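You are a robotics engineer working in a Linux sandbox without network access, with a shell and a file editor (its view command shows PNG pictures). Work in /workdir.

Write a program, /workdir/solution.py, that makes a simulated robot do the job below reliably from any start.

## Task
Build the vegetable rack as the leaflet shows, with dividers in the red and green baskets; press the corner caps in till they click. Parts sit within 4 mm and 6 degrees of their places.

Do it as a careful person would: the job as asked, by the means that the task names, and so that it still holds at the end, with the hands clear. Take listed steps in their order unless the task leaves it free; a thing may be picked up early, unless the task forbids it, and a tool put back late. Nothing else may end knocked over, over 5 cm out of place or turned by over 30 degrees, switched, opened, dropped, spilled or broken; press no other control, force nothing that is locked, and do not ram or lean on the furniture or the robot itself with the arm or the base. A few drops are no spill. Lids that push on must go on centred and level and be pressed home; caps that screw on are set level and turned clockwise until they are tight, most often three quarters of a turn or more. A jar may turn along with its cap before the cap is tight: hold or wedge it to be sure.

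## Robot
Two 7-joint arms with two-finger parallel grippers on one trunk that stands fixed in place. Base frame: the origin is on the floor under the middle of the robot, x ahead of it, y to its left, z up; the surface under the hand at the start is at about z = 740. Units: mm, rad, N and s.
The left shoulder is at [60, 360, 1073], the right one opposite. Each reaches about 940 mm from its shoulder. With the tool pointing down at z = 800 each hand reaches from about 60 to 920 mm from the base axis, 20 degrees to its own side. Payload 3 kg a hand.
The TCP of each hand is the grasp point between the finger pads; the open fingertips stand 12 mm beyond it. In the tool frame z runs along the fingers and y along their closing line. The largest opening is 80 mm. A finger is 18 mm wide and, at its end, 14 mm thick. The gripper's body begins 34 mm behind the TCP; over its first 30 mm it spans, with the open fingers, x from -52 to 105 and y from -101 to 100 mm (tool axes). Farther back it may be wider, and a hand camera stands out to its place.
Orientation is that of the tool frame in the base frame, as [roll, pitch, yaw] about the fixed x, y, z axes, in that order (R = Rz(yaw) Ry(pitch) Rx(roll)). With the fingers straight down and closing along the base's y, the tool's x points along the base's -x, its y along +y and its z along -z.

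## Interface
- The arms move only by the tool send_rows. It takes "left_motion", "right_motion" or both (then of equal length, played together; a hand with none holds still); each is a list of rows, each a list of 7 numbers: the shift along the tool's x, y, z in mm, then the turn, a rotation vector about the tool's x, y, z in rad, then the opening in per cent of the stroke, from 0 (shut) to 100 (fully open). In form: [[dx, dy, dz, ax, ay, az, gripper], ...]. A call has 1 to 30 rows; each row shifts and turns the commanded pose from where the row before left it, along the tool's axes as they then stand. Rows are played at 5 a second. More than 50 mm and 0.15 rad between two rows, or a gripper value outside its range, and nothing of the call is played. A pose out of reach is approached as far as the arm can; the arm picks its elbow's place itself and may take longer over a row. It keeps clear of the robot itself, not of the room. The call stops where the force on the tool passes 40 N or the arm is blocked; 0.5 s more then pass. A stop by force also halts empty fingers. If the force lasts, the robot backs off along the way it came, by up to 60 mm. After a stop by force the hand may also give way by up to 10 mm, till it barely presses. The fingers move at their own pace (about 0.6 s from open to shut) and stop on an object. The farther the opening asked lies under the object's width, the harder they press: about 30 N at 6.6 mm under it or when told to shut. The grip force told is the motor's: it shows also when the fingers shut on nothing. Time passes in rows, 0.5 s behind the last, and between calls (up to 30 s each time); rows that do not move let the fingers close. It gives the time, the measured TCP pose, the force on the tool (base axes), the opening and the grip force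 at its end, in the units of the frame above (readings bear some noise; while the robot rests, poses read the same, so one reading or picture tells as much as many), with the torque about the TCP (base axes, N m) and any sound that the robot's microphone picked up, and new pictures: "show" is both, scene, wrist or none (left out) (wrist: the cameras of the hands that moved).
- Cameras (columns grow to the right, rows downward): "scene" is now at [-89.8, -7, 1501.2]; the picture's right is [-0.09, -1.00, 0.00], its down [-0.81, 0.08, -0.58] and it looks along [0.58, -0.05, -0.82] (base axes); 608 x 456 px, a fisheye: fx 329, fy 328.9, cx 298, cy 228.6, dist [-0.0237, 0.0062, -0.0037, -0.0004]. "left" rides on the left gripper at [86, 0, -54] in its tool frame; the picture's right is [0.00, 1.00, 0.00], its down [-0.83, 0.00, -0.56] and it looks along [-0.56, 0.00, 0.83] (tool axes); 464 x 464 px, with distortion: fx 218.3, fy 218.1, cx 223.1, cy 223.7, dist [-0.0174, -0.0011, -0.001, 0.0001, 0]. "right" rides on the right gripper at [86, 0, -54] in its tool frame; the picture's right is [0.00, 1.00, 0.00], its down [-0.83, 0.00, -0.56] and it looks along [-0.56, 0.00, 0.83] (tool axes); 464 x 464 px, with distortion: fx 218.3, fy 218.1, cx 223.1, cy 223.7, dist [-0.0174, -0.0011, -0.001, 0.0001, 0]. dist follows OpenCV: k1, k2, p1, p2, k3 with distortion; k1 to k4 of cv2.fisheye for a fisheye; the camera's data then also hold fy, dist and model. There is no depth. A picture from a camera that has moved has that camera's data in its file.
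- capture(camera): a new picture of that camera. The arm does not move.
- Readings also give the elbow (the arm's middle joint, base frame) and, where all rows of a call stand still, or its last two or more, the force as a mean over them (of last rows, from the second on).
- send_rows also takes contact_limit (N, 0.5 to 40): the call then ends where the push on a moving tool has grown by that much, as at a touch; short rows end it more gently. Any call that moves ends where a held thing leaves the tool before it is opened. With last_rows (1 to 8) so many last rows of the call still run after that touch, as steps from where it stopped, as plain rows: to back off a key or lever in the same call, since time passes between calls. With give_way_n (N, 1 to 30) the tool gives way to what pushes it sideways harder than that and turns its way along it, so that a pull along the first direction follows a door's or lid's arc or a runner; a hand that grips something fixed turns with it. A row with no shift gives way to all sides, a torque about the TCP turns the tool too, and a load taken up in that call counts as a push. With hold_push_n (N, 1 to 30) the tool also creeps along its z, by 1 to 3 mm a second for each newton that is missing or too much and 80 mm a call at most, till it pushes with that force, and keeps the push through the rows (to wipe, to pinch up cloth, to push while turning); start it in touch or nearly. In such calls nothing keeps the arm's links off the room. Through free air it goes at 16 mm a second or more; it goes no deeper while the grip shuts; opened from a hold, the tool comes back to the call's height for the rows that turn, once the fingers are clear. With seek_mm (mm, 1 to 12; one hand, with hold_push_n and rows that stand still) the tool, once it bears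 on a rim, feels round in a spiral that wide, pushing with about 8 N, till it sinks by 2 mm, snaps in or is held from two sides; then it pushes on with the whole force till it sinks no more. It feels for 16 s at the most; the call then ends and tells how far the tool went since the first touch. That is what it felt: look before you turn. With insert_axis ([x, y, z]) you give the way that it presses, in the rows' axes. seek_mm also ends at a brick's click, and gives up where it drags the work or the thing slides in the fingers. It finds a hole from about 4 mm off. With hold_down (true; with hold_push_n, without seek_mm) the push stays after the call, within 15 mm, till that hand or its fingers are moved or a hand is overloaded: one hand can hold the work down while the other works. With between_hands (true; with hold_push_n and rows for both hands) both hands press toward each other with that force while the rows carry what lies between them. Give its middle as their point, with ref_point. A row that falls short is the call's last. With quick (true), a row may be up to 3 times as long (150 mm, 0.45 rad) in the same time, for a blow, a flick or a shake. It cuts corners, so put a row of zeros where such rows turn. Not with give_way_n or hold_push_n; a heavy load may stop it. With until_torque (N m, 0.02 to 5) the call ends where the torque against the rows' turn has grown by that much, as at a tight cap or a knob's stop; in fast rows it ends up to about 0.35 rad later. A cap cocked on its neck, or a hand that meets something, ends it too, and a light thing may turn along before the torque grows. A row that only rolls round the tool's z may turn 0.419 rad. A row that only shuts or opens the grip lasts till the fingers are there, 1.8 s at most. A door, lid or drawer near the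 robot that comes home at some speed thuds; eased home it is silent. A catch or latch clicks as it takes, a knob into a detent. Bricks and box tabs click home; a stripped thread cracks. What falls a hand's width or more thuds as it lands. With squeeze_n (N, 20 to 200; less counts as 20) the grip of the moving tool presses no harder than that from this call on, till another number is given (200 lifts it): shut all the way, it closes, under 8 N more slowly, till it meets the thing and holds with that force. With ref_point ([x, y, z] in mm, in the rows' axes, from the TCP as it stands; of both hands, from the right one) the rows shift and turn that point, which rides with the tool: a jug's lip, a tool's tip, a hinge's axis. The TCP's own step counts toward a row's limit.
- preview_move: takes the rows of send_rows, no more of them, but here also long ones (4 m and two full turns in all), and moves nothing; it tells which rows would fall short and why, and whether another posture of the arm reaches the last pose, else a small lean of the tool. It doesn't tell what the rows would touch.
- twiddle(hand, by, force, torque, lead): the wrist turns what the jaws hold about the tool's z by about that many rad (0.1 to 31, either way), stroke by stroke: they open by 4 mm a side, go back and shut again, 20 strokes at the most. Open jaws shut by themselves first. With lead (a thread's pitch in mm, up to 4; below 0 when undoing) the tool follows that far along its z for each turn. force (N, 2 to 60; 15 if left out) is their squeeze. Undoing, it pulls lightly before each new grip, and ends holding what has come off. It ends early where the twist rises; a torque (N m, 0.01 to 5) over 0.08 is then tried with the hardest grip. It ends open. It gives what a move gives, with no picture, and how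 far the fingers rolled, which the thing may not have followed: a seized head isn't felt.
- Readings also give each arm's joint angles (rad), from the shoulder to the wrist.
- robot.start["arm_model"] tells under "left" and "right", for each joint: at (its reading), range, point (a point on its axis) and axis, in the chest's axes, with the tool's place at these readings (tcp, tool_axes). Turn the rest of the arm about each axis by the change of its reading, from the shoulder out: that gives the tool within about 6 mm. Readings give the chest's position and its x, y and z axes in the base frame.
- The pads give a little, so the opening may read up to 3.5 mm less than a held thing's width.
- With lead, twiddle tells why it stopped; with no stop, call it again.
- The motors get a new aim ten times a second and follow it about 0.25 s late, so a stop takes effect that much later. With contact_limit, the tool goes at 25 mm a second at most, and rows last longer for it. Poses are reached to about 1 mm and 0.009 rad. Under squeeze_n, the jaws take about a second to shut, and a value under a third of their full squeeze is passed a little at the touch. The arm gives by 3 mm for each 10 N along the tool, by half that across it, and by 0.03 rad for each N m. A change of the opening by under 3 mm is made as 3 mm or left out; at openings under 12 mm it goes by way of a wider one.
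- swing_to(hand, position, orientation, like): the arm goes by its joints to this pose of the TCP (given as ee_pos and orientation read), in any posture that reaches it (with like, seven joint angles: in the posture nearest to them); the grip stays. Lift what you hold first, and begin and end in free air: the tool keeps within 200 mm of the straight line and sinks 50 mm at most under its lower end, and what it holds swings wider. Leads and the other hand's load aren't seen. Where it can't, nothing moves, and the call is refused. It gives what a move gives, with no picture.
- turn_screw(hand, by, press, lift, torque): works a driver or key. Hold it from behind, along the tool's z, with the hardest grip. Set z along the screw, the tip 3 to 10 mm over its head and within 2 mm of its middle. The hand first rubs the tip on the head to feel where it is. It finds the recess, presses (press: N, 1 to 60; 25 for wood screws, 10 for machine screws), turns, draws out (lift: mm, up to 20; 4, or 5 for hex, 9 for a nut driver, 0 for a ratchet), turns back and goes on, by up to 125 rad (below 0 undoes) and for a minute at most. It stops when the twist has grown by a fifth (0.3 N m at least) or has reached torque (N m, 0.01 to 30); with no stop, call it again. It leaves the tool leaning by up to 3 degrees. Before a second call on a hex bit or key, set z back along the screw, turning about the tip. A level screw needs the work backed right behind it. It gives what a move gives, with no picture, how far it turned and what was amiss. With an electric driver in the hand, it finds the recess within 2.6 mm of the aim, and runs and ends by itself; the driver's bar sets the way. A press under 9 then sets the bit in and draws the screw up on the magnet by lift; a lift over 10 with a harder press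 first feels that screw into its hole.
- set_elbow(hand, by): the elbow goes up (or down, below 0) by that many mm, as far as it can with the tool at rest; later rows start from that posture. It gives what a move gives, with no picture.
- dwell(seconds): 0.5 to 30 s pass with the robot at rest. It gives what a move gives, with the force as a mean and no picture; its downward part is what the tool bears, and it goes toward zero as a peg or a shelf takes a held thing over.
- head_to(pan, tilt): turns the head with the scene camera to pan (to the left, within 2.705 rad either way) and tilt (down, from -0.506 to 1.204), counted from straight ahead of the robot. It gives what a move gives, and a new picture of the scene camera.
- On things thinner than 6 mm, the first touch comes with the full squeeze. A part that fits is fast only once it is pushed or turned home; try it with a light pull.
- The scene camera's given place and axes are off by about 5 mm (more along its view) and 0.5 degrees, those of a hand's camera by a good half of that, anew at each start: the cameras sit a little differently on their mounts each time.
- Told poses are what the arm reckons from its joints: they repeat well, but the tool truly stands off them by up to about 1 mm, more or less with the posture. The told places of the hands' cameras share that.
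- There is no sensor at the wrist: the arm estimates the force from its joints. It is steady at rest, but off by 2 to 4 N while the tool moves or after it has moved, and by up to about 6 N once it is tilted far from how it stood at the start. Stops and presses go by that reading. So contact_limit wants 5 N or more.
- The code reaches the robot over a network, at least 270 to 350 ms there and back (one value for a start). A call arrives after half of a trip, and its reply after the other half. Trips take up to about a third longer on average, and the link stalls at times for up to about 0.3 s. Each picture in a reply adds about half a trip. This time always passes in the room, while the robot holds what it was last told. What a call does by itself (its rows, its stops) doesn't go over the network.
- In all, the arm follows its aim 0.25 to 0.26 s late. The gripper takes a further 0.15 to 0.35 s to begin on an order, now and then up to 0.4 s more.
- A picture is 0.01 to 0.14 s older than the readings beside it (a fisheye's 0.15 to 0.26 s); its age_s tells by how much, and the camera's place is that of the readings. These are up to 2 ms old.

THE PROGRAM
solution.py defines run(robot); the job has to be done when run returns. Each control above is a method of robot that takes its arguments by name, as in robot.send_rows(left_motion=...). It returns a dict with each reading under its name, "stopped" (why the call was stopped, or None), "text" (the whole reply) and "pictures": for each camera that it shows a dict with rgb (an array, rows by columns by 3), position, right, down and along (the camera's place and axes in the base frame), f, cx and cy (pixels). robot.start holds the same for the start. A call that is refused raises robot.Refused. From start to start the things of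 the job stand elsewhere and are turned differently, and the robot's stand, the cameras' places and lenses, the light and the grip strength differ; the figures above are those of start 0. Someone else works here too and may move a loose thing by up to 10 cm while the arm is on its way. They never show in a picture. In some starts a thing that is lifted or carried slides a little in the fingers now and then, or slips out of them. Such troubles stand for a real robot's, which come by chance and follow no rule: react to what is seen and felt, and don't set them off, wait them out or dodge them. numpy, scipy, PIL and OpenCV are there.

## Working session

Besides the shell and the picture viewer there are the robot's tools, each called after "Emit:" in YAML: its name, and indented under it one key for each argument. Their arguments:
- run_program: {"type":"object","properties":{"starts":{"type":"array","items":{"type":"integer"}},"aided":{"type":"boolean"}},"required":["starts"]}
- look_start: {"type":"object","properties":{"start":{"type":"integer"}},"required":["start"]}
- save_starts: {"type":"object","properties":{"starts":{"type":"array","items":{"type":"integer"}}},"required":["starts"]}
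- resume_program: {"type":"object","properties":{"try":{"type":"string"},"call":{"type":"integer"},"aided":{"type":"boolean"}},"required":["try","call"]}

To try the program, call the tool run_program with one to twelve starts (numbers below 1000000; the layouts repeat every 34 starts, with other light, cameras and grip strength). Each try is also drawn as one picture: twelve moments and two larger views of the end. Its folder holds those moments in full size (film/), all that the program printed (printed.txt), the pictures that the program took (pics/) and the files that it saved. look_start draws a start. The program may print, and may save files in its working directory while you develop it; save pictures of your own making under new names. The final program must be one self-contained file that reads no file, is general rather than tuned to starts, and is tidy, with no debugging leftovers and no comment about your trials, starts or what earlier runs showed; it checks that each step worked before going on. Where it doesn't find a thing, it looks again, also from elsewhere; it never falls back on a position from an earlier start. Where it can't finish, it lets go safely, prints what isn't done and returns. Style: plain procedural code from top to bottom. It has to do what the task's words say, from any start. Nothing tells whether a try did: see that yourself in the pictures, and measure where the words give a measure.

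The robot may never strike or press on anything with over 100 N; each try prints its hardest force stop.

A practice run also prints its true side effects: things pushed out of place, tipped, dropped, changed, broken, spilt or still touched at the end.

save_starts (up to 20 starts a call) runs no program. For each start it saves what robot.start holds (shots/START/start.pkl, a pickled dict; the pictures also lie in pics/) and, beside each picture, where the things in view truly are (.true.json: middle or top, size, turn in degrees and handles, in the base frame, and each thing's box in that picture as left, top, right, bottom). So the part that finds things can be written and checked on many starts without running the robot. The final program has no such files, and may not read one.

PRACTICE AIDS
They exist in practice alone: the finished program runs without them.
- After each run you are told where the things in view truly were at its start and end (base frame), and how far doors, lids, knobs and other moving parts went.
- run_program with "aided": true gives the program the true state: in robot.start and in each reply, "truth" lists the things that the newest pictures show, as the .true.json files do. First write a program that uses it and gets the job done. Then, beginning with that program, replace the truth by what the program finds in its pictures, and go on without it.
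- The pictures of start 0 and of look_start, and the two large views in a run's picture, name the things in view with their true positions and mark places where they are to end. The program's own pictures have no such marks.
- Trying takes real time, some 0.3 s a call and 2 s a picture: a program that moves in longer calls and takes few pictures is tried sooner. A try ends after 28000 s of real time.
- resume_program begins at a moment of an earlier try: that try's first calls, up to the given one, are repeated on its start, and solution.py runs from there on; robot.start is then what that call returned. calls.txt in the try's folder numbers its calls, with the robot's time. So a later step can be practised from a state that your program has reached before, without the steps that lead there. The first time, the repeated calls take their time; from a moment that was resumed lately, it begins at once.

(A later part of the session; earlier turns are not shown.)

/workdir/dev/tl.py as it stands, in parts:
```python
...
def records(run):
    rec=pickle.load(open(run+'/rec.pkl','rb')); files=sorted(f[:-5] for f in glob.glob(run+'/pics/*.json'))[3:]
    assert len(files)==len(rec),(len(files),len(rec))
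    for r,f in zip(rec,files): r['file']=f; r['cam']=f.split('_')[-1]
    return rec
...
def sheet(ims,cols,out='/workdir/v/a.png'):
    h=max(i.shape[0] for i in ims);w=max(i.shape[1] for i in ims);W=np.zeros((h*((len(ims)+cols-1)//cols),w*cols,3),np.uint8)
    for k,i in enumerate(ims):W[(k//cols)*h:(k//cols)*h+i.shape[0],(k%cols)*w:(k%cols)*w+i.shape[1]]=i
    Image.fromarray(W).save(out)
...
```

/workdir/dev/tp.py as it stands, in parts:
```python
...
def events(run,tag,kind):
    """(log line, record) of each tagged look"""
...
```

```bash
cd /workdir/dev; cat > t93.py <<'E'
from tp import *
run='/workdir/runs/060_start460'
E=events(run,'PRE','cap'); l,r=E[-1]; print(l, r['cam'], r['n'])
fs=sorted(glob.glob(run+'/pics/*.png')); R=records(run); i=[k for k,x in enumerate(R) if x['n']==r['n']][0]; print(len(fs),len(R),i)
f=fs[i+len(fs)-len(R)]; print(f)
ims=[np.array(Image.open(g).convert('RGB').resize((696,696),Image.LANCZOS)) for g in (fs[i+len(fs)-len(R)-1],f)]
sheet(ims,2)
E
python3 t93.py; sed -n 1,140p b_vision.py
```

```text
PRE cap 0.0 [0. 0. 0.] | err [ 47.19 -92.28 -34.38] tilt 0/0 left 910
323 320 310
/workdir/runs/060_start460/pics/977_left.png
# ---------------------------------------------------------------- pictures

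# For each kind: the step that counts as a clear outline, and weights on log red, green, blue and 1.
# The least of these sums sets the kind off from its surroundings.
CONTRAST = dict(red=(0.3, [(1, -1, 0, 0)]), yellow=(0.2, [(-1.4, 2, -0.6, 0)]), green=(0.25, [(-1, 1, 0, 0)]),
                divider=(0.4, [(-1, 0, 1, 0)]), wood=(0.3, [(1, 0, -1, 0)]),
                post=(0.22, [(-0.5, 0, 1, 0), (1, -0.5, 0, 0.1), (1, 0, -0.5, 0.2)]),
                cap=(0.26, [(-1, 0, 0.7, 0), (0.7, -1, 0, 0.15), (0.7, 0, -1, 0.3)]))


def make_view(picture, mount=np.eye(4), tool=None, width=0.0, top=RED_RIM):
    """A picture with its camera's pose, the pixels that the hand hides, and how high the rack stands."""
    camera = np.eye(4)
    axes = np.column_stack([picture["right"], picture["down"], picture["along"]])
    camera[:3, :3] = Rotation.from_matrix(axes).as_matrix()
    camera[:3, 3] = picture["position"]
    rgb = picture["rgb"].astype(np.float32)
    if tool is not None:
        hand_grey = np.median(rgb[-35:-8, 100:-100], axis=(0, 1)) + 10
        rgb *= np.clip(hand_grey.mean() / hand_grey, 0.87, 1.15)
    view = dict(rgb=rgb, log=np.log(rgb + 10), glare=picture["rgb"][..., :2].min(-1) > 243,
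                camera=camera @ mount, tool=tool, top=top, layers={},
                f=np.array([picture["f"], picture["fy"]]), centre=np.array([picture["cx"], picture["cy"]]),
                dist=np.array(picture["dist"], float), fisheye=picture["model"] == "fisheye")
    clear = np.zeros(rgb.shape[:2], np.uint8)
    clear[3:-3, 3:-3] = 1
    if tool is not None:
        for solid in finger_boxes(width):
            corners = project(view, apply(tool, grid(*solid.T)))
            cv2.fillConvexPoly(clear, cv2.convexHull(np.round(corners).astype(np.int32)), 0)
        clear[int(project(view, apply(tool, [17, 0, -34]))[1]):] = 0
    view["clear"] = cv2.erode(clear, np.ones((5, 5), np.uint8)).astype(np.float32)
    return view


def project(view, points):
    x, y, z = np.moveaxis(apply(inverse(view["camera"]), points), -1, 0)
    k = view["dist"]
    if view["fisheye"]:
        r = np.hypot(x, y) + 1e-9
        angle = np.arctan2(r, z)
        scale = angle * np.polyval([k[3], k[2], k[1], k[0], 1], angle ** 2) / r
        u, v = x * scale, y * scale
    else:
        z = np.maximum(z, 0.4 * np.hypot(x, y) + 1e-6)
        x, y = x / z, y / z
        r2 = x * x + y * y
        scale = np.polyval([k[4], k[1], k[0], 1], r2)
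        u = x * scale + 2 * k[2] * x * y + k[3] * (r2 + 2 * x * x)
        v = y * scale + 2 * k[3] * x * y + k[2] * (r2 + 2 * y * y)
    return np.stack([u, v], axis=-1) * view["f"] + view["centre"]


def sample(image, pixels):
    """The image's values at these pixels, zero outside it."""
    flat = pixels.reshape(-1, 2).astype(np.float32)
    padded = np.resize(flat, (len(flat) // 1000 + 1, 1000, 2))
    values = cv2.remap(image, padded, None, cv2.INTER_LINEAR)
    return values.reshape(-1, *image.shape[2:])[:len(flat)].reshape(pixels.shape[:-1] + image.shape[2:])


def layers(view, kind):
    """For one kind: its contrast channel, the pixels that have its colour, and those that may be its body."""
    if kind not in view["layers"]:
        smooth = cv2.GaussianBlur(view["rgb"], (0, 0), 0.7)
        hue, sat, value = np.moveaxis(cv2.cvtColor(smooth / 255, cv2.COLOR_RGB2HSV), -1, 0)
        wood = (hue > 16) & (hue < 42) & (sat > 0.2) & (value > 0.15)
        wood_hue, wood_value = (np.median(hue[wood]), np.median(value[wood])) if wood.sum() > 500 else (30, 0.5)
        red, green, blue = np.moveaxis(np.log(smooth + 10), -1, 0)
        grey = (abs(green - (red + blue) / 2) < 0.13) & (abs(red - blue) < 0.28)
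        mask = dict(red=((hue < 13) | (hue > 340)) & (sat > 0.3),
                    yellow=(hue > wood_hue + 7) & (hue < 75) & (sat > 0.3) | view["glare"],
                    green=(hue > 85) & (hue < 160) & (sat > 0.27),
                    divider=(hue > 195) & (hue < 255) & (sat > 0.2),
                    post=grey & (value > 0.6 * wood_value), wood=wood,
                    cap=grey & (value < 1.1 * wood_value) | (value < 0.45 * wood_value) & (sat < 0.6))[kind]
        step, weights = CONTRAST[kind]
        channel = cv2.transform(view["log"], np.float32(weights) / step).reshape(*mask.shape, -1).min(-1)
        body = mask = mask.astype(np.float32)
        if kind in BASKETS:
            body = cv2.morphologyEx(mask, cv2.MORPH_CLOSE, np.ones((7, 7)))
        elif kind in ("post", "cap"):
            far, near = (view["f"][0] / max(view["camera"][2, 3] - level, 90) for level in (RED_RIM, view["top"]))
            blurred = cv2.GaussianBlur(channel, (0, 0), 1.6 * far)
            body = mask * (cv2.morphologyEx(blurred, cv2.MORPH_TOPHAT, np.ones((int(40 * near),) * 2)) > 0.55)
        view["layers"] = {kind: (channel, mask, body)}
    return view["layers"][kind]


# ---------------------------------------------------------------- matching shapes to pictures

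def contours(view, kind, poses, chosen):
    """Of the chosen edge samples, those that show at each pose: pose number, sample, point, normal."""
    shape = SHAPES[kind]
    points, first, second = shape["points"][chosen], shape["first"][chosen], shape["second"][chosen]
    eyes = np.einsum("kji,kj->ki", poses[:, :3, :3], view["camera"][:3, 3] - poses[:, :3, 3])
    a = (points * first).sum(1) - eyes @ first.T
    b = (points * second).sum(1) - eyes @ second.T
    k, i = np.nonzero(a * b < 0)
    normals = unit(first[i] * abs(b[k, i])[:, None] + second[i] * abs(a[k, i])[:, None])
    turns, origins = poses[k, :3, :3], poses[k, :3, 3]
    points, normals = np.einsum("kij,kj->ki", turns, points[i]) + origins, np.einsum("kij,kj->ki", turns, normals)
    bare = (kind not in HOLDERS) | (origins[:, 2] < HOLDER_TOP) | (points[:, 2] > HOLDER_TOP)
    return k[bare], chosen[i[bare]], points[bare], normals[bare]


def hidden(view, points, kind, T, grow, behind=0.0):
    """Which points a part at T hides from the camera; with behind, also those that it stands behind."""
    local = inverse(T)
    start = apply(local, points)[:, None]
    way = apply(local, view["camera"][:3, 3]) - start + 1e-9
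    boxes = SHAPES[kind]["boxes"]
    a, b = (boxes[:, 0] - grow - start) / way, (boxes[:, 1] + grow - start) / way
    enter, leave = np.minimum(a, b).max(-1), np.maximum(a, b).min(-1)
    return ((enter < leave) & (leave > -behind) & (enter < 1)).any(1)


def unhidden(view, points, others):
    """Which points lie in the picture and are hidden neither by the hand nor by the other parts."""
    shown = sample(view["clear"], project(view, points)) > 0.99
    if len(others) and shown.any():
        eye = view["camera"][:3, 3]
        middles = np.array([other["pose"][:3, 3] for other in others]) - eye
        radii = np.array([SHAPES[other["kind"]]["radius"] for other in others]) + 3
        close = (middles ** 2).sum(1)[:, None] - (middles @ unit(points - eye).T) ** 2 < radii[:, None] ** 2
        for n in np.flatnonzero((close & shown).any(1)):
            test = close[n] & shown
            shown[test] = ~hidden(view, points[test], others[n]["kind"], others[n]["pose"], 3.0)
    return shown


def colour_step(view, kind, inner, outer):
    """How much each pair of pixels looks like the inside and the outside of this kind of part."""
    channel, mask, _ = layers(view, kind)
    step = np.clip(sample(channel, inner) - sample(channel, outer), -0.5, 1)
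    return np.minimum(step, step * sample(mask, inner))


def any_step(view, kind, inner, outer):
    return np.tanh(np.linalg.norm(sample(view["log"], inner) - sample(view["log"], outer), axis=-1) / 0.3)
```

View /workdir/v/a.png

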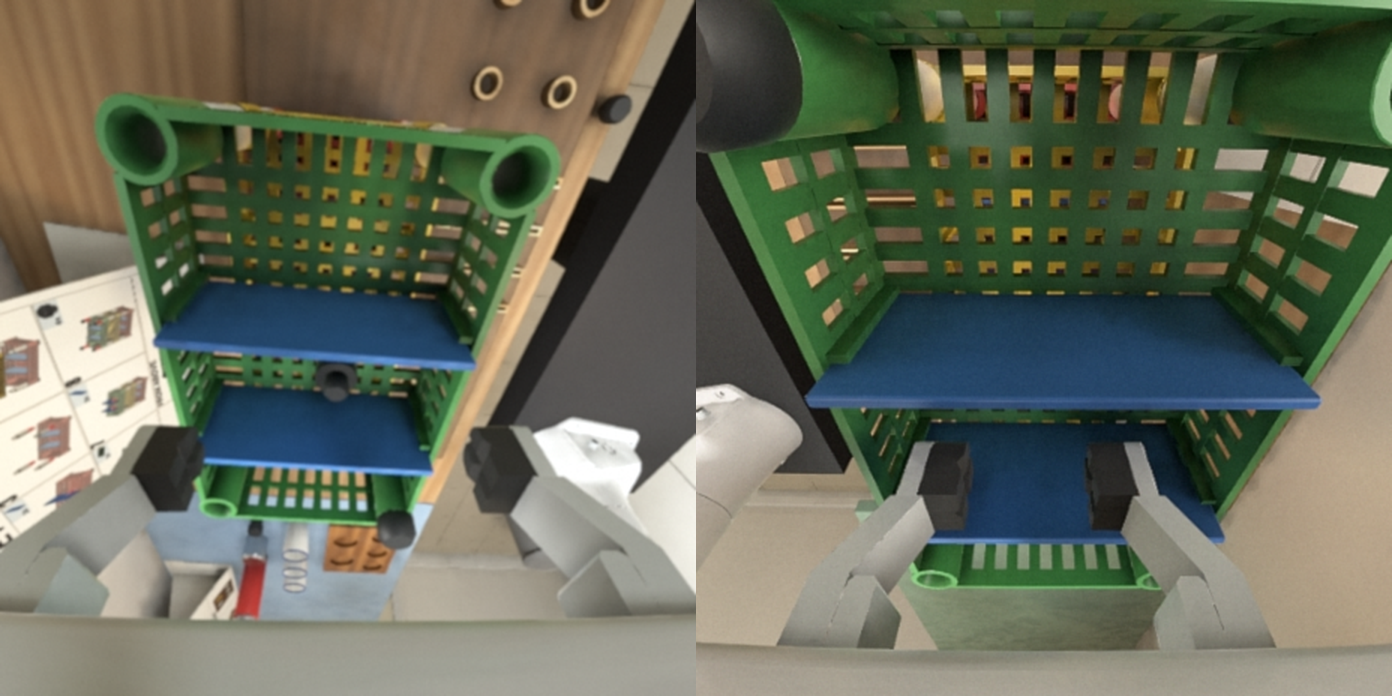

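```bash
cd /workdir/dev && ls && cmp ../solution.py old/final058.py && wc -l ../solution.py && grep -n "def pick_up" -A75 f_job.py
```

```text
a_shapes.py
all17.sh
b.sh
b_vision.py
bd.sh
c_arms.py
cam.py
d_survey.py
e1.py
e2.py
e3.py
e4.py
e5.py
e_plan.py
ed.py
ends.py
f_job.py
final.py
fk.py
fkdata.pkl
lg.sh
lib0.py
lib1.py
mc.py
mk.sh
mont.py
mounts.pkl
nl.sh
o1.txt
o2.txt
old
old1
s442.pkl
s443.pkl
slips.py
sm.py
t1.py
t10.py
t11.py
t12.py
t13.py
t14.py
t15.py
t16.py
t17.py
t18.py
t19.py
t2.py
t20.py
t21.py
t22.py
t23.py
t24.py
t25.py
t26.py
t27.py
t28.py
t29.py
t3.py
t30.py
t31.py
t32.py
t33.py
t34.py
t35.py
t36.py
t37.py
t38.py
t39.py
t4.py
t40.py
t41.py
t42.py
t43.py
t44.py
t45.py
t46.py
t47.py
t48.py
t49.py
t5.py
t50.py
t51.py
t52.py
t53.py
t54.py
t55.py
t56.py
t57.py
t58.py
t59.py
t6.py
t60.py
t61.py
t62.py
t63.py
t64.py
t65.py
t66.py
t67.py
t68.py
t69.py
t7.py
t70.py
t71.py
t72.py
t73.py
t74.py
t75.py
t76.py
t77.py
t78.py
t79.py
t8.py
t80.py
t81.py
t82.py
t83.py
t84.py
t85.py
t86.py
t87.py
t88.py
t89.py
t9.py
t90.py
t91.py
t92.py
t93.py
tl.py
tp.py
y_drop.py
y_res.py
y_seek.py
y_tmp.py
z_debug.py
1803 ../solution.py
10:def pick_up(cell, plan):
11-    """Look closely at the part, and take hold of it where it is now."""
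12-    hand, how, part = plan["hand"], plan["how"], plan["part"]
13-    kind = part["kind"]
14-    cell["busy"], cell["opening"][hand] = hand, how["opening"]
15-    travel(cell, hand, shifted(tool_poses(plan)[0], how["lookout"] * Z))
16-    for force in (9, 11):
17-        T, quality = settle([look(cell, hand)], kind, part["pose"], 6, screens(cell, part))
18-        log("PRE", kind, round(quality, 2), T[:3, 3] - part["pose"][:3, 3], check(kind, T))
19-        if quality > SURE:
20-            part["pose"] = T
21-        elif quality < 0.3 or not part["searched"]:
22-            raise Hitch(f"the {NAMES[kind]} wasn't seen where it had been")
23-        plan["origin"], goal = part["pose"], tool_poses(plan)[0]
24-        follow(cell, hand, [shifted(goal, (how["lookout"] - 10) * Z), goal], 5.0, contact_limit=force)
25-        if distance(tool_pose(cell, hand), goal) < 4:
26-            set_jaws(cell, hand, 0)
27-            break
28-        log("NOTE touched", distance(tool_pose(cell, hand), goal))
29-        follow(cell, hand, [shifted(goal, how["lookout"] * Z)])
30-    if not holds(cell, plan):
31-        log("NOTE missed", distance(tool_pose(cell, hand), goal), jaw_width(cell, hand))
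32-        cell["failed"][hand].append(goal)
33-        raise Hitch(f"the {NAMES[kind]} wasn't gripped")
34-
35-
36-def take_aim(cell, plan):
37-    """With the part above its seat: measure how it lies in the hand and where the rack stands."""
38-    part, base, view = plan["part"], plan["seat"]["base"], look(cell, plan["hand"])
39-    kind, expected, closing = part["kind"], view["tool"] @ plan["held"], view["tool"][:3, 1]
40-    if not holds(cell, plan):
41-        raise Hitch(f"the {NAMES[kind]} slipped out")
42-    level = unit(np.cross(Z, closing))
43-    axes, part["pose"], bar = np.column_stack([level, closing, np.cross(level, closing)]), expected, LIKELY
44-    for slip in plan["how"]["slips"]:
45-        T, quality = fit([view], kind, expected, slip, (), axes)
46-        if quality > bar:
47-            part["pose"] = T
48-        bar = max(bar, 0.65, quality + 0.15)
49-        if bar > 0.95:
50-            break
51-    log("HELD", kind, round(max(bar - .15, 0), 2), (inverse(view["tool"]) @ part["pose"] - plan["held"])[:3, 3], turn_of(inverse(view["tool"]) @ part["pose"] @ inverse(plan["held"])), check(kind, part["pose"]))
52-    plan["held"] = inverse(view["tool"]) @ part["pose"]
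53-    if base["kind"] in BASKETS and kind not in BASKETS:
54-        T, quality = fit([view], base["kind"], base["pose"], [6, 6, 2, 0.008, 0.008, 0.03], all_but(cell, base))
55-        log("RACK", base["kind"], round(quality, 2), T[:3, 3] - base["pose"][:3, 3], round(heading(T) - heading(base["pose"]), 3), check(base["kind"], T))
56-        if quality < 0.5:
57-            raise Hitch("the rack wasn't seen where it had been")
58-        shift_rack(cell, base, T)
59-
60-
61-def tool_over(plan, height):
62-    """The tool's pose that has the held part this high above its seat."""
63-    return shifted(seat_pose(plan["seat"]), height * Z) @ plan["turn"] @ inverse(plan["held"])
64-
65-
66-def height_left(cell, plan):
67-    return (tool_pose(cell, plan["hand"]) @ plan["held"] - seat_pose(plan["seat"]))[2, 3]
68-
69-
70-def carry(cell, plan):
71-    follow(cell, plan["hand"], carrying_way(cell, plan, tool_pose(cell, plan["hand"]), tool_over(plan, 0)))
72-
73-
74-def feel_for_hole(cell, hand):
75-    """With the held part resting on its seat's rim: feel round till it sinks in."""
76-    down = -tool_pose(cell, hand)[2, :3]
77-    with contextlib.suppress(Hitch):
78-        play(cell, hand, [[0] * 7] * 5, hold_push_n=9, seek_mm=7, insert_axis=down.tolist())
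79-
80-
81-def insert(cell, plan):
82-    """Carry the held part to its seat and push it home.
83-
84-    If it meets the rim, the hole is felt for; if that fails too, the grip is trusted in place of the picture.
85-    """
```

```bash
cd /workdir/dev && sed -n 85,520p f_job.py
```

```text
    """
    hand, part, depth, clicks = plan["hand"], plan["part"], plan["how"]["depth"], cell["clicks"]
    carry(cell, plan)
    for feel, trust_grip in ((False, False), (True, False), (True, True), (True, False)):
        aim = tool_over(plan, 0)
        take_aim(cell, plan)
        if distance(aim, tool_over(plan, 0)) > 5:
            follow(cell, hand, [tool_over(plan, depth + 16)])
            take_aim(cell, plan)
        if trust_grip:
            plan["held"] = inverse(plan["grip"])
        follow(cell, hand, [tool_over(plan, max(depth + 12, height_left(cell, plan) * trust_grip))], 15.0)
        touched = follow(cell, hand, [tool_over(plan, -9)], 4.0, contact_limit=8)
        if feel and touched and cell["clicks"] == clicks and height_left(cell, plan) > depth - 7:
            log("NOTE feel", height_left(cell, plan).round(1))
            feel_for_hole(cell, hand)
        left = height_left(cell, plan)
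        log("DOWN", part["kind"], feel, touched, left.round(1))
        if cell["clicks"] > clicks or left < depth - 7 and (touched or left > -7):
            if plan["seat"]["base"]["kind"] and (left > 2.5 or part["kind"] == "cap"):
                lift(cell, hand, -max(left, 0) - 9, 3.0, contact_limit=18)
                log("PUSH", height_left(cell, plan).round(1), cell["clicks"])
            part["pose"] = seat_pose(plan["seat"]) @ plan["turn"]
            return
        lift(cell, hand, max(depth - left, 0) + 16)
    raise Hitch(f"the {NAMES[part['kind']]} won't go in")


def let_go(cell, plan):
    set_jaws(cell, plan["hand"], plan["how"]["opening"])
    lift(cell, plan["hand"], 50)


def press_cap(cell, hand, cap):
    """Press a cap with the tips of the shut fingers until it clicks."""
    clicks, above = cell["clicks"], tool_pose(cell, hand)
    set_jaws(cell, hand, 0)
    follow(cell, hand, [shifted(above, cap["pose"][:3, 3] + 28 * Z - apply(above, 10 * Z))])
    for force in (20, 32):
        if cell["clicks"] == clicks:
            lift(cell, hand, -27, 3.0, contact_limit=force)
            lift(cell, hand, 12)
    follow(cell, hand, [above])
    log("NOTE pressed", cell["clicks"] - clicks)


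def look_across(cell, hand, T):
    """A picture of an upright divider's face."""
    poses = np.array([hanging(T[:3, 3] + 75 * Z, heading(T) + side * np.pi / 2) for side in (-1, 1)])
    return look_from(cell, hand, poses[abs(about_shoulder(hand, poses)[:, 3] + 0.4).argmin()], T[:3, 3])


def sits_home(cell, views, part):
    T, agreement = fit(views, part["kind"], part["pose"], [3, 3, 8, 0.03, 0.03, 0.02], all_but(cell, part))
    off = inverse(part["pose"]) @ T
    log("HOME", part["kind"], round(agreement, 2), off[:3, 3], turn_of(off), check(part["kind"], T))
    enough = 0.75 if part["kind"] == "divider" else 0.5
    return agreement > enough and -5.5 < off[2, 3] < 3.5 and np.hypot(*off[:2, 3]) < 6 and off[2, 2] > np.cos(0.08)


def deliver(cell, plan):
    """Put the held part in its seat, let go, and see that a part of the rack sits as it should."""
    hand, part, seat, clicks = plan["hand"], plan["part"], plan["seat"], cell["clicks"]
    insert(cell, plan)
    let_go(cell, plan)
    if seat["base"]["kind"]:
        if part["kind"] == "cap" and cell["clicks"] == clicks:
            press_cap(cell, hand, part)
        view = look_across(cell, hand, part["pose"]) if part["kind"] == "divider" else look(cell, hand)
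        if not (sits_home(cell, [view], part)
                or sits_home(cell, views_round(cell, part["pose"][:3, 3] - 20 * Z), part)):
            raise Hitch(f"the {NAMES[part['kind']]} doesn't sit in its place")
        part["fitted"] = seat["filled"] = True


def find_again(cell, part, spot):
    """Find the rack and a part that has got away. As that may stand anywhere, the arms keep higher meanwhile."""
    cell["parts"], cell["allowance"] = all_but(cell, part), 10 if part["kind"] == "cap" else 70
    persist(find_rack, cell)
    persist(search, cell, part["kind"], [spot])
    cell["allowance"] = 0


def recover(cell, plan):
    """After a hitch: set down what the hand still holds, and find the rack and the part anew."""
    hand, part = plan["hand"], plan["part"]
    spot = part["pose"][:3, 3]
    if "blocked" in (cell["reading"]["stopped"] or ""):
        cell["failed"][hand] += [tool_poses(plan)[holds(cell, plan)]] * 10
    if holds(cell, plan):
        cell["failed"][hand].append(tool_poses(plan)[1])
        spot = plan["origin"][:3, 3]
        unwind(cell, hand)
        try:
            insert(cell, dict(plan, seat=spot_seat(plan["origin"]), turn=np.eye(4)))
        except Hitch:
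            if holds(cell, plan):
                lift(cell, hand, TABLE - tool_pose(cell, hand)[2, 3], 5.0, contact_limit=8)
    if cell["opening"][hand] == 0:
        spot = (tool_pose(cell, hand) @ plan["held"])[:3, 3]
    with contextlib.suppress(Hitch):
        let_go(cell, plan)
    find_again(cell, part, spot)


def transfer(cell, parts, seats, liking=no_liking):
    """Bring one of the parts into one of the seats. Returns whether there was a way to."""
    plan = choose(cell, parts, seats, liking)
    if plan:
        try:
            pick_up(cell, plan)
            deliver(cell, plan)
        except Hitch as hitch:
            log("HITCH", hitch)
            recover(cell, plan)
            raise
    return bool(plan)


def persist(action, cell, *arguments):
    """Do the action, beginning again after each hitch."""
    for _ in range(24):
        try:
            return action(cell, *arguments)
        except Hitch as hitch:
            print(f"Trying again, as {hitch}.")
            for hand in SIDES:
                unwind(cell, hand)
    raise Failure("a step keeps going wrong")


# ---------------------------------------------------------------- parts that lie awkwardly

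def stands(cell, kind):
    """Free places to stand a part at: for a basket beside the rack, else a holder; a cap also fits a post's ring."""
    if kind in BASKETS:
        rack, heights = parts_of(cell, "red")[0]["pose"], padded(relief(cell, parts_of(cell, kind)[0]), 8)
        poses = [shifted(rack, [x, y, BOARD + BASKET_HEIGHT - RED_RIM])
                 for x, y in grid((-15, 15), (-330, -270, 270, 330))]
        return [spot_seat(T) for T in poses if heights[map_cells(apply(T, SHAPES[kind]["cloud"]))].max() < BOARD]
    heights, poses = padded(relief(cell), 0), []
    for holder in cell["holders"]:
        top = apply(holder["pose"], HOLDERS[holder["kind"]])
        if heights[map_cells(top)].max() < top[0, 2] + 3:
            if holder["kind"] == kind:
                poses.append(holder["pose"])
            elif (holder["kind"], kind) == ("post", "cap"):
                poses.append(pose([*holder["pose"][:2, 3], RING_TOP]))
    return [spot_seat(T) for T in poses]


def clearings(cell, kind):
    """Open places on the board to lay a post or a cap down at, turned various ways."""
    rack, heights, rests = parts_of(cell, "red")[0]["pose"], padded(relief(cell), 14), RESTS[kind][1]
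    poses = [shifted(rest, [*(rack[:2, 3] + spot), BOARD])
             for spot in grid((-170, -85, 0), (-355, -250, 250, 355)) for rest in rests[::len(rests) // 4]]
    return [spot_seat(T) for T in poses if heights[map_cells(apply(T, SHAPES[kind]["cloud"]))].max() < BOARD]


def rate_stops(cell, kind, stops, seats):
    """Note at each place to set a part down at how awkward the way on from there to a seat is."""
    parts = [dict(kind=kind, pose=seat_pose(stop)) for stop in stops]
    plans = all_plans(cell, parts, seats, no_liking, HANDLING[kind]) if stops else []
    for stop, part in zip(stops, parts):
        stop["onward"] = 10 + min(200, *(plan["cost"] for plan in plans if plan["part"] is part))
    return stops


def way_on(part, seat):
    return seat.get("onward", 0)


def regrip(cell, parts, seats, liking=way_on):
    """Bring a part to a seat or, where that is awkward, stand it down on the way to take a better grip."""
    kind = parts[0]["kind"]
    return transfer(cell, parts, seats + rate_stops(cell, kind, stands(cell, kind), seats), liking)


def lay_open(cell, parts, seats):
    """Lay a fallen part down in the open, where a better grip gets at it."""
    kind = parts[0]["kind"]
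    stops = rate_stops(cell, kind, clearings(cell, kind), seats + stands(cell, kind))
    return transfer(cell, parts, [stop for stop in stops if stop["onward"] < 50], way_on)


def hand_over(cell, parts, seats):
    """Pick up a flat divider or an upturned cap, and pass it to the other hand, which takes it to a seat."""
    kind, middle = parts[0]["kind"], parts_of(cell, "red")[0]["pose"][1, 3]
    meetings = [spot_seat(pose([x, middle, z], yaw * Z) @ shown)
                for x, z, yaw in grid((420, 500), (1020, 1180), span(0.4, 0.4)) for shown in PASSING[kind]["shown"]]
    plan = giving = choose(cell, parts, meetings, how=PASSING[kind])
    if not giving:
        return False
    giver, part, stops = giving["hand"], giving["part"], rate_stops(cell, kind, stands(cell, kind), seats)
    try:
        pick_up(cell, giving)
        carry(cell, giving)
        follow(cell, giver, [tool_over(giving, 0)])
        part["pose"], cell["waiting"] = tool_pose(cell, giver) @ giving["held"], giver
        taking = choose(cell, [part], seats + stops, way_on)
        if not taking:
            raise Hitch(f"the other hand can't take the {kind}")
        pick_up(cell, taking)
        plan = taking
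        set_jaws(cell, giver, giving["how"]["opening"])
        follow(cell, giver, [tool_pose(cell, giver) @ pose(-110 * Z)])
        cell["waiting"], plan["origin"] = None, seat_pose([*stops, plan["seat"]][0])
        park(cell, giver)
        deliver(cell, plan)
    except Hitch as hitch:
        log("HITCH", hitch)
        if cell["waiting"] and plan is giving:
            set_jaws(cell, other_hand(giver), 40)
            park(cell, other_hand(giver))
        cell["waiting"] = None
        recover(cell, plan)
        raise
    return True


def clear_round(cell, parts, seats, bar=np.inf):
    """Move a standing part that keeps the hand from these parts to an empty holder farther off."""
    goals = seats + stands(cell, parts[0]["kind"])
    for other in loose(cell, "divider") + loose(cell, "post") + loose(cell, "cap"):
        apart, without = gap(other["pose"], parts), dict(cell, parts=all_but(cell, other))
        if 0 < apart < 170 and best_plan(without, parts, goals, no_liking, handling(parts))["cost"] < bar:
            stops = [stop for stop in stands(cell, other["kind"]) if gap(seat_pose(stop), parts) > apart + 30]
            if transfer(cell, [other], stops, lambda _, stop: -gap(seat_pose(stop), parts) / 15):
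                return True
    return False


def openness(heights, level, enough):
    """A map of how far each spot is from anything that rises above the level."""
    return np.minimum(MAP_CELL * cv2.distanceTransform(np.uint8(heights < level), cv2.DIST_L2, 3), enough)


def pick_cost(cell, part, maps):
    how = handling([part])
    return min(grip_costs(cell, hand, how, part["kind"], part["pose"], maps, how["lookout"]).min() for hand in SIDES)


def pushes(cell, part):
    """The ways that the part can be pushed, grazing things at most: each with how far, and a cost for its end."""
    rest, cloud = relief(cell, part), apply(part["pose"], SHAPES[part["kind"]]["cloud"])
    floor, rack, maps = cloud[:, 2].min(), parts_of(cell, "red")[0]["pose"][:2, 3], clearances(rest)
    room = openness(rest, floor + 25, 130) + openness(rest, floor + 5, 45)
    for way, side in (spin[:3, :2].T for spin in SPINS):
        slim = cloud - np.clip((cloud - part["pose"][:3, 3]) @ side, -3, 3)[:, None] * side
        blocked = rise_needed(rest, slim + np.arange(10, 110, 10)[:, None, None] * way) > 4
        length = 10 * np.append(blocked, True).argmax()
        if length >= 20:
            end = shifted(part["pose"], length * way)
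            overhang = np.maximum(abs(end[:2, 3] - rack + [75, 0]) - [135, 360], 0).sum()
            awkward = min(pick_cost(cell, dict(part, pose=end), maps), 45)
            yield way, side, length, awkward + overhang / 2 - room[map_cells(end[:3, 3])] / 3


def sweeps(cell, part):
    """The hands and tool paths that can shift the part, with the shift that it gets; the most useful first.

    The fingertips push it from behind, low and squarely if they can, or else drag it along by its top.
    """
    kind, rest, maps, options = part["kind"], relief(cell, part), clearances(relief(cell)), []
    cloud = apply(part["pose"], SHAPES[kind]["cloud"])
    foot, height = np.append(part["pose"][:2, 3], cloud[:, 2].min()), np.ptp(cloud[:, 2])
    spine = part["pose"][:3, 2 * (kind == "post")] * [1, 1, 0]
    for (way, side, length, outcome), hand in itertools.product(pushes(cell, part), SIDES):
        rear = foot + way * ((cloud - foot) @ way).min()
        strokes = [(rear - back * way + aside * side + up * Z, 0, length + back - 10, up + abs(aside))
                   for back, aside, up in grid((16, 23, 33), span(7, 7), (1.5, 7, 12, 17)) if up < max(height - 4.5, 2)]
        strokes += [(foot + along * spine + aside * side + (height + 1.5) * Z, 4, length, 32 + abs(aside))
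                    for along, aside in grid(span(28 * (kind != "cap"), 28), span(6, 6))]
        spots = dict(SWEEPING, turns=[pose(tip - foot) for tip, *_ in strokes])
        for (tip, dip, run, cost), costs in zip(strokes, grip_costs(cell, hand, spots, kind, pose(foot), maps, 0)):
            cost += outcome + 15 * sum(np.linalg.norm(tip - tried) < 10 for tried in cell["swept"])
            options += [(cost + more, hand, shifted(grip, tip - dip * Z), run * way, length * way, tip)
                        for more, (grip, _) in zip(costs, SWEEPING["grips"]) if np.isfinite(more)]
    fingers, body = padded(rest, 0), padded(np.maximum(rest, BOARD), 3)
    for _, hand, start, stroke, shift, tip in sorted(options, key=lambda option: option[0]):
        path = np.array([shifted(start, share * stroke) for share in np.linspace(0, 1, 8)])
        if max(rise_needed(fingers, carried(path, finger_cloud(0))).max(),
               rise_needed(body, carried(path, HAND_CLOUD)).max()) < 0:
            yield hand, path, shift, tip


def stroke_along(cell, hand, path):
    """Come down on the path and creep along it, bearing lightly on what keeps the fingertips a little higher."""
    follow(cell, hand, [path[0]], 3.0, contact_limit=8)
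    for _ in range(3):
        here = tool_pose(cell, hand)
        short = (here - path[0])[2, 3]
        way = [shifted(here, -min(short, 1.2) * Z), shifted(path[-1], max(short - 1.2, 0) * Z)]
        if short > 12 or not follow(cell, hand, way, 1.6, contact_limit=12):
            break
    lift(cell, hand, 50)


def sweep(cell, parts, seats):
    """Shift a part that no grip gets at into the open, with the shut fingers."""
    for hand, path, shift, tip in itertools.islice(sweeps(cell, parts[0]), 60):
        approach = route(cell, hand, tool_pose(cell, hand), shifted(path[0], 35 * Z))
        if falls_short(cell, hand, [*thinned(approach), path[0], path[-1]]):
            continue
        log("NOTE sweep", hand, shift, tip, path[0][:3, 2])
        make_room(cell, hand)
        cell["opening"][hand] = 0
        cell["swept"].append(tip)
        follow(cell, hand, approach[1:])
        with contextlib.suppress(Hitch):
            stroke_along(cell, hand, path)
        find_again(cell, parts[0], parts[0]["pose"][:3, 3] + shift)
        return True
    return False


def boxed_in(cell):
    """The caps that the finished rack would make hard to get at, each with the cost of taking it now and then."""
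    heights = cell["fixtures"].copy()
    tower = box_points(box(-116, 116, -71, 71, 0, RACK_TOP - RED_RIM), 3.0)
    add_to_map(heights, apply(parts_of(cell, "red")[0]["pose"], tower))
    maps = [clearances(each) for each in (cell["fixtures"], relief(cell), heights)]
    costs = [(cap, *(pick_cost(cell, cap, margins) for margins in maps)) for cap in loose(cell, "cap")]
    return [(cap, now, then) for cap, at_best, now, then in costs if then > at_best + 2]


def make_way(cell, last_chance):
    """Move a cap that the rack would box in to the farthest empty ring, once that is easy or can't wait."""
    rack, boxed = parts_of(cell, "red")[0]["pose"], boxed_in(cell)
    rings = [ring for ring in stands(cell, "cap") if distance(seat_pose(ring), rack) > 240]
    caps, bar = [cap for cap, now, then in boxed if now < then], 50 if last_chance else 16
    if last_chance and any(clear_round(cell, [cap], rings, min(costs)) for cap, *costs in boxed if min(costs) > 8):
        make_way(cell, last_chance)
    elif caps and rings and best_plan(cell, caps, rings, no_liking, HANDLING["cap"])["cost"] < bar:
        transfer(cell, caps, rings, lambda cap, ring: -distance(seat_pose(ring), rack) / 15)


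# ---------------------------------------------------------------- the leaflet's steps

STEPS = (("divider", "red"), ("post", "red"), ("yellow", "red"), ("post", "yellow"),
         ("green", "yellow"), ("divider", "green"), ("cap", "green"))


def seats_on(basket, kind):
    if kind in BASKETS:
        places = [pose((POST_BODY + BASKET_HEIGHT) * Z)]
    elif kind == "divider":
        places = [pose([x, 0, DIVIDER_HALF[2] - BASKET_FLOOR], np.pi / 2 * Z) for x in SLOTS]
    else:
        places = [pose([x, y, POST_BODY / 2 if kind == "post" else 0]) for x, y in SOCKETS]
    return [dict(base=basket, local=place, filled=False) for place in places]


def gap(T, parts, default=0):
    return min([distance(T, part["pose"]) for part in parts], default=default)


def fit_one(cell, kind, seats, caps_matter):
    """Fill one of the seats: with a part that has strayed, else with one that is in a stray's way, else with any.

    Seats next to a stray or a cap that would be boxed in are filled last. Where there is no way, the part is looked
    at anew, and tighter ways are allowed next time, as the hand comes down gently and stops at a touch.
    """
    parts, caps = loose(cell, kind), [cap for cap, *_ in boxed_in(cell)] if caps_matter else []
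    strays = [part for part in parts if part["searched"]]
    beside = [part for part in parts if not part["searched"] and gap(part["pose"], strays, np.inf) < 140]

    def liking(part, seat):
        hemmed_in = caps if part["searched"] else caps + strays
        return way_on(part, seat) or (gap(part["pose"], hemmed_in) - gap(seat_pose(seat), hemmed_in)) / 15

    direct = functools.partial(transfer, liking=liking)
    ways = [direct if kind == "divider" else functools.partial(regrip, liking=liking)]
    ways += [lay_open] * (kind in ("post", "cap")) + [hand_over] * (kind in PASSING)
    options = [*itertools.product(ways, [strays]), (direct, beside), (clear_round, strays), (sweep, strays),
               *itertools.product([direct, *ways, sweep], [parts])]
    if not any(chosen and way(cell, chosen, seats) for way, chosen in options):
        if cell["leeway"] > 8:
            raise Failure(f"no grip gets a {NAMES[kind]} to its place")
        find_again(cell, parts[0], parts[0]["pose"][:3, 3])
        cell["leeway"] += 3
    if not any(seat["filled"] for seat in seats):
        raise Hitch(f"the {NAMES[kind]} needs a new grip")


def do_step(cell, kind, carrier):
    seats, caps_matter = seats_on(parts_of(cell, carrier)[0], kind), (kind, carrier) == ("post", "red")
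    while seats:
        if not loose(cell, kind):
            persist(search, cell, kind, [])
        persist(fit_one, cell, kind, seats, caps_matter)
        seats, cell["leeway"] = [seat for seat in seats if not seat["filled"]], 0
        if caps_matter:
            persist(make_way, cell, len(seats) < 2)


def run(robot):
    cell = dict(robot=robot, reading=robot.start, parts=[], holders=[], clicks=0, busy=None, waiting=None,
                allowance=0, leeway=0, doubt=0, fixtures=np.full(MAP_SIZE, 1020, np.float32),
                opening=dict.fromkeys(SIDES, 80), mounts=dict.fromkeys(SIDES, np.eye(4)),
                failed={hand: [] for hand in SIDES}, swept=[])
    steps = list(STEPS)
    try:
        persist(survey, cell)
        _pickle.dump({k: v for k, v in cell.items() if k in ("mounts", "parts", "holders")} | dict(fixtures=cell["fixtures"].astype(np.int16)), open("survey.pkl", "wb"))
        while steps:
            do_step(cell, *steps[0])
            steps.pop(0)
        print(f"The rack is built; {cell['clicks']} clicks were heard.")
    except (Failure, robot.Refused) as trouble:
        left_over = ", ".join(f"{NAMES[kind]}{'s' * (kind not in BASKETS)} on the {NAMES[carrier]}"
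                              for kind, carrier in steps)
        print(f"Stopped, as {trouble}. Not done: {left_over}.")
    for hand in SIDES:
        try:
            persist(park, cell, hand)
        except Failure as trouble:
            print(f"The {hand} arm isn't parked, as {trouble}.")
```

```bash
cd /workdir/dev && cat e_plan.py
```

```text
# ---------------------------------------------------------------- choosing a grip

# How high a carried part is kept above things: high enough for it to slide in the jaws, where the arm's reach allows.
HOVERS = (46, 40, 34, 28)

# turns: those that leave the part as it was.  grips: tool poses in its frame, each with a cost.
# opening and width: of the jaws round it and on it.  slant: the most that their line may slope.
# lookout: the height for a last look before gripping.  depth: how far it goes into its seat.
# slips: how far it may come to lie off its grip, along and about the level line between the jaws,
# their closing line and the way down; the likeliest case first.
HANDLING = dict.fromkeys(BASKETS, dict(
    turns=HALF_TURNS, opening=32, width=(1, 6), slant=0.2, lookout=100, depth=18,
    slips=[[5, 2, 8, 0.02, 0.04, 0.015], [5, 2, 32, 0.02, 0.12, 0.015]],
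    grips=[(hanging([x, WALL[1], z], yaw, lean), abs(x) / 14 + (z + 24) / 5)
           for x, z, yaw, lean in grid((-58, -20, 0, 20, 58), (-24, -14), (0, np.pi), span(0.3, 0.075))]
    + [(hanging([WALL[0], y, -18], yaw, lean), 6)
       for y, yaw, lean in grid((-20, 0, 20), (-np.pi / 2, np.pi / 2), span(0.3, 0.075))]))
HANDLING["divider"] = dict(
    turns=HALF_TURNS + [DOWN @ turn for turn in HALF_TURNS],
    opening=24, width=(1.5, 6), slant=0.2, lookout=64, depth=46,
    slips=[[2, 3, 2, 0.02, 0.03, 0.02], [3, 3, 35, 0.02, 0.03, 0.02], [5, 3, 8, 0.02, 0.12, 0.02]],
    grips=[(hanging([x, 0, z + 7 * abs(lean)], 0, lean), abs(x) / 8 + (z - 7) / 1.5)
           for x, z, lean in grid(span(25, 25), (7, 12, 19), span(0.45, 0.075))])
HANDLING["post"] = dict(
    turns=SPINS + [DOWN @ spin for spin in SPINS], opening=44, width=(12, 25), slant=0.2, lookout=55, depth=18,
    slips=[[2.4, 2, 2.4, 0.02, 0.04, 1e-4], [4, 2, 30, 0.02, 0.1, 1e-4], [5, 3, 8, 0.02, 0.2, 1e-4]],
    grips=[(hanging(z * Z, 0, lean), (z - 19) / 1.5) for z in (19, 24) for lean in span(0.9, 0.15)])
HANDLING["cap"] = dict(
    turns=SPINS, opening=37, width=(19, 27), slant=0.2, lookout=35, depth=12,
    slips=[[5, 3, 10, 0.02, 0.25, 1e-4]],
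    grips=[(hanging((2 + 10 * np.cos(lean) + 9 * abs(np.sin(lean))) * Z, 0, lean) @ pose(-2 * Z), 0)
           for lean in span(1.5, 0.15)]
    + [(hanging([-side * 3.3, 0, 2 + 10 * np.cos(lean) + 9 * np.sin(lean)], 0, -side * lean) @ pose(-2 * Z), 2)
       for side, lean in grid((-1, 1), (0.45, 0.6, 0.75, 0.9, 1.05, 1.2))]
    + [(hanging(5 * Z, 0, side * lean) @ pose(-7 * Z), 10) for side, lean in grid((-1, 1), (1.1, 1.3, 1.55))])

# A post that has fallen over may also be taken from its side, with the fingertips, anywhere along its length.
FALLEN_POST = dict(HANDLING["post"], opening=31, grips=HANDLING["post"]["grips"] + [
    (hanging(z * Z, 0, lean) @ pose(-short * Z), short + abs(z - 20) / 5 + 8 * (0.7 < lean < 1.3))
    for z, short, lean in grid((-26, -18, -9, 0, 9, 15, 20, 26, 40), (6, 8.5), span(1.5, 0.15))
    if abs(lean) > 0.5 and (48 - z) * np.cos(lean) < 27])

# Grips to pass a part on to the other hand: a flat divider across its edges, an upturned cap by its pin.
# shown: how the part is turned when the hands meet.
PASSING = dict(
    divider=dict(HANDLING["divider"], opening=80, width=(50, 60), slant=1.1, lookout=45, depth=18,
                 slips=[[3, 2, 2, 0.03, 0.03, 0.02]], shown=[np.eye(4)],
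                 grips=[(pose([x, 10.5, 0], np.pi / 2 * X) @ pose(turn=np.pi * Z), (x + 50) / 4) for x in (-50, -36)]),
    cap=dict(HANDLING["cap"], opening=34, width=(10, 16), grips=[(pose(-14 * Z), 0)],
             shown=[pose(turn=side * np.pi / 2 * X) for side in (-1, 1)]))

# Ways to stand the tips of the shut fingers on a spot, to shift a part from there.
SWEEPING = dict(opening=0, slant=0.2, grips=[
    (hanging(9 * abs(np.sin(lean)) * Z, yaw, lean) @ pose(-12 * Z), 0)
    for yaw, lean in grid(span(np.pi, np.pi / 4)[1:], span(0.96, 0.16))])


def clearances(heights):
    """For the fingers, the hand and the forearm: the map padded by several margins, and the cost of each's breach."""
    floored = np.maximum(heights, BOARD)
    return [[(padded(heights, margin), cost) for margin, cost in ((0, np.inf), (4, 2), (7, 1))],
            [(padded(floored, margin), cost) for margin, cost in ((0, np.inf), (3, 20), (9, 2), (18, 1))],
            [(padded(floored, margin), cost) for margin, cost in ((55, np.inf), (68, 2), (80, 1))]]


def grip_costs(cell, hand, how, kind, T, maps, headroom, ruled_out=()):
    """For a part at T: how awkward each of its turns and grips is for this arm (infinite if impossible)."""
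    poses = np.array([T @ turn @ grip for turn in how["turns"] for grip, _ in how["grips"]])
    _, bearing, _, roll, *lean = about_shoulder(hand, poses).T
    tilt = np.hypot(*lean)
    strain = np.maximum(*[abs(stretch(hand, shifted(poses, rise * Z)) - 468) for rise in (0, headroom)])
    costs = (tilt / 0.35) ** 2 + ((roll + 0.4) / 2.2) ** 4 + (np.maximum(strain - 205, 0) / 22) ** 2 + bearing ** 2
    elbow_room = np.linalg.norm(wrist_centres(hand, poses) - shoulder(other_hand(hand)), axis=1)
    costs += np.where(elbow_room < 290, np.inf, (np.maximum(380 - elbow_room, 0) / 30) ** 2)
    costs[(tilt > 1.6) | (strain > 248) | (abs(roll + 0.8) > 2.7) | (abs(poses[:, 2, 1]) > how["slant"])] = np.inf
    costs[np.isin(np.arange(len(costs)) % len(how["grips"]), ruled_out)] = np.inf
    for failed in cell["failed"][hand]:
        apart = np.linalg.norm((poses - failed)[:, :3] * [30, 30, 30, 1], axis=(1, 2))
        costs += 200 / (1 + apart) ** 1.7
    fingers = finger_cloud(how["opening"])
    fingers = fingers[abs(fingers[:, 1]) > 0.55 * how["opening"]]
    for cloud, margins in zip((fingers, HAND_CLOUD, None), maps):
        viable = np.flatnonzero(np.isfinite(costs))
        points = forearm_points(hand, poses[viable]) if cloud is None else carried(poses[viable], cloud)
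        cells, levels = map_cells(points), points[..., 2]
        if cloud is fingers and how is not PASSING["divider"]:
            costs[viable[levels.min(1) < min(underside(kind, T), BOARD) + 1]] = np.inf
        for heights, cost in margins:
            costs[viable[(heights[cells] > levels).any(1)]] += cost
    return costs.reshape(len(how["turns"]), -1)


def seat_pose(seat):
    return seat["base"]["pose"] @ seat["local"]


def spot_seat(T):
    """A place to set a part down at that is no part of the rack."""
    return dict(base=dict(kind=None, pose=T), local=np.eye(4))


def all_plans(cell, parts, seats, liking, how):
    """For each hand, part and seat the least awkward way; liking adds to the cost of a part and a seat."""
    kind, before, plans = parts[0]["kind"], clearances(relief(cell)), []
    after = clearances(relief(cell, parts[0])) if len(parts) == 1 else before
    for hand in [hand for hand in SIDES if hand != cell["waiting"]]:
        picks = [grip_costs(cell, hand, how, kind, part["pose"], before, how["lookout"]) for part in parts]
        ruled_out = np.flatnonzero(np.isinf(picks).all(axis=(0, 1)))
        places = [grip_costs(cell, hand, how, kind, seat_pose(seat), after, how["depth"] + HOVERS[-1], ruled_out)
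                  for seat in seats]
        for (part, pick), (seat, place) in itertools.product(zip(parts, picks), zip(seats, places)):
            costs = pick.min(0) + place.min(0) + [cost for _, cost in how["grips"]]
            costs += distance(part["pose"], seat_pose(seat)) / 150
            n = costs.argmin()
            taken, placed = how["turns"][pick[:, n].argmin()], how["turns"][place[:, n].argmin()]
            grip = taken @ how["grips"][n][0]
            plans.append(dict(cost=costs[n] + 0.6 * (hand != cell["busy"]) + liking(part, seat), hand=hand, how=how,
                              part=part, seat=seat, grip=grip, held=inverse(grip), turn=placed @ inverse(taken)))
    return plans


def best_plan(*arguments):
    return min(all_plans(*arguments), key=lambda plan: plan["cost"])


def tool_poses(plan):
    """Where the tool takes hold of the part, and where it lets go."""
    return plan["part"]["pose"] @ plan["grip"], seat_pose(plan["seat"]) @ plan["turn"] @ plan["grip"]


def carrying_way(cell, plan, start, goal):
    """Poses that carry the part from start to a place above the tool's goal."""
    aboves = np.array([shifted(goal, (plan["how"]["depth"] + hover) * Z) for hover in HOVERS])
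    n = np.maximum(stretch(plan["hand"], aboves), EASY_STRETCH - 5).argmin()
    return route(cell, plan["hand"], start, aboves[n], plan["part"], shifted(plan["held"], (HOVERS[n] - 22) * Z))


def thinned(way):
    """Enough of a route's poses to stand for it in a preview."""
    return way[1:-2:len(way) // 11 + 1] + way[-2:]


def first_shortfall(cell, plan):
    """The first of the plan's two tool poses that the arm can't get to, or None."""
    hand, (pick, place), poses = plan["hand"], tool_poses(plan), []
    for way, goal in ((route(cell, hand, tool_pose(cell, hand), shifted(pick, plan["how"]["lookout"] * Z)), pick),
                      (carrying_way(cell, plan, pick, place), place)):
        poses += thinned(way) + [goal]
        if falls_short(cell, hand, poses):
            log("PREVIEW", len(poses))
            return goal
    return None


def no_liking(part, seat):
    return 0


def handling(parts):
    fallen = all(part["kind"] == "post" and abs(part["pose"][2, 2]) < 0.9 for part in parts)
    return FALLEN_POST if fallen else HANDLING[parts[0]["kind"]]


def choose(cell, parts, seats, liking=no_liking, how=None):
    """The best plan that the arm can really follow, or None."""
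    for _ in range(12 if parts and seats else 0):
        plan = best_plan(cell, parts, seats, liking, how or handling(parts))
        log("PLAN", plan["part"]["kind"], plan["hand"], round(plan["cost"], 1), plan["part"]["pose"][:3, 3], seat_pose(plan["seat"])[:3, 3], about_shoulder(plan["hand"], np.array(tool_poses(plan)))[:, 3:].ravel(), plan["grip"][:3, 3])
        if not np.isfinite(plan["cost"]):
            break
        make_room(cell, plan["hand"])
        if first_shortfall(cell, plan) is None:
            return plan
        park(cell, plan["hand"])
        shortfall = first_shortfall(cell, plan)
        if shortfall is None:
            return plan
        cell["failed"][plan["hand"]].append(shortfall)
    return None
```

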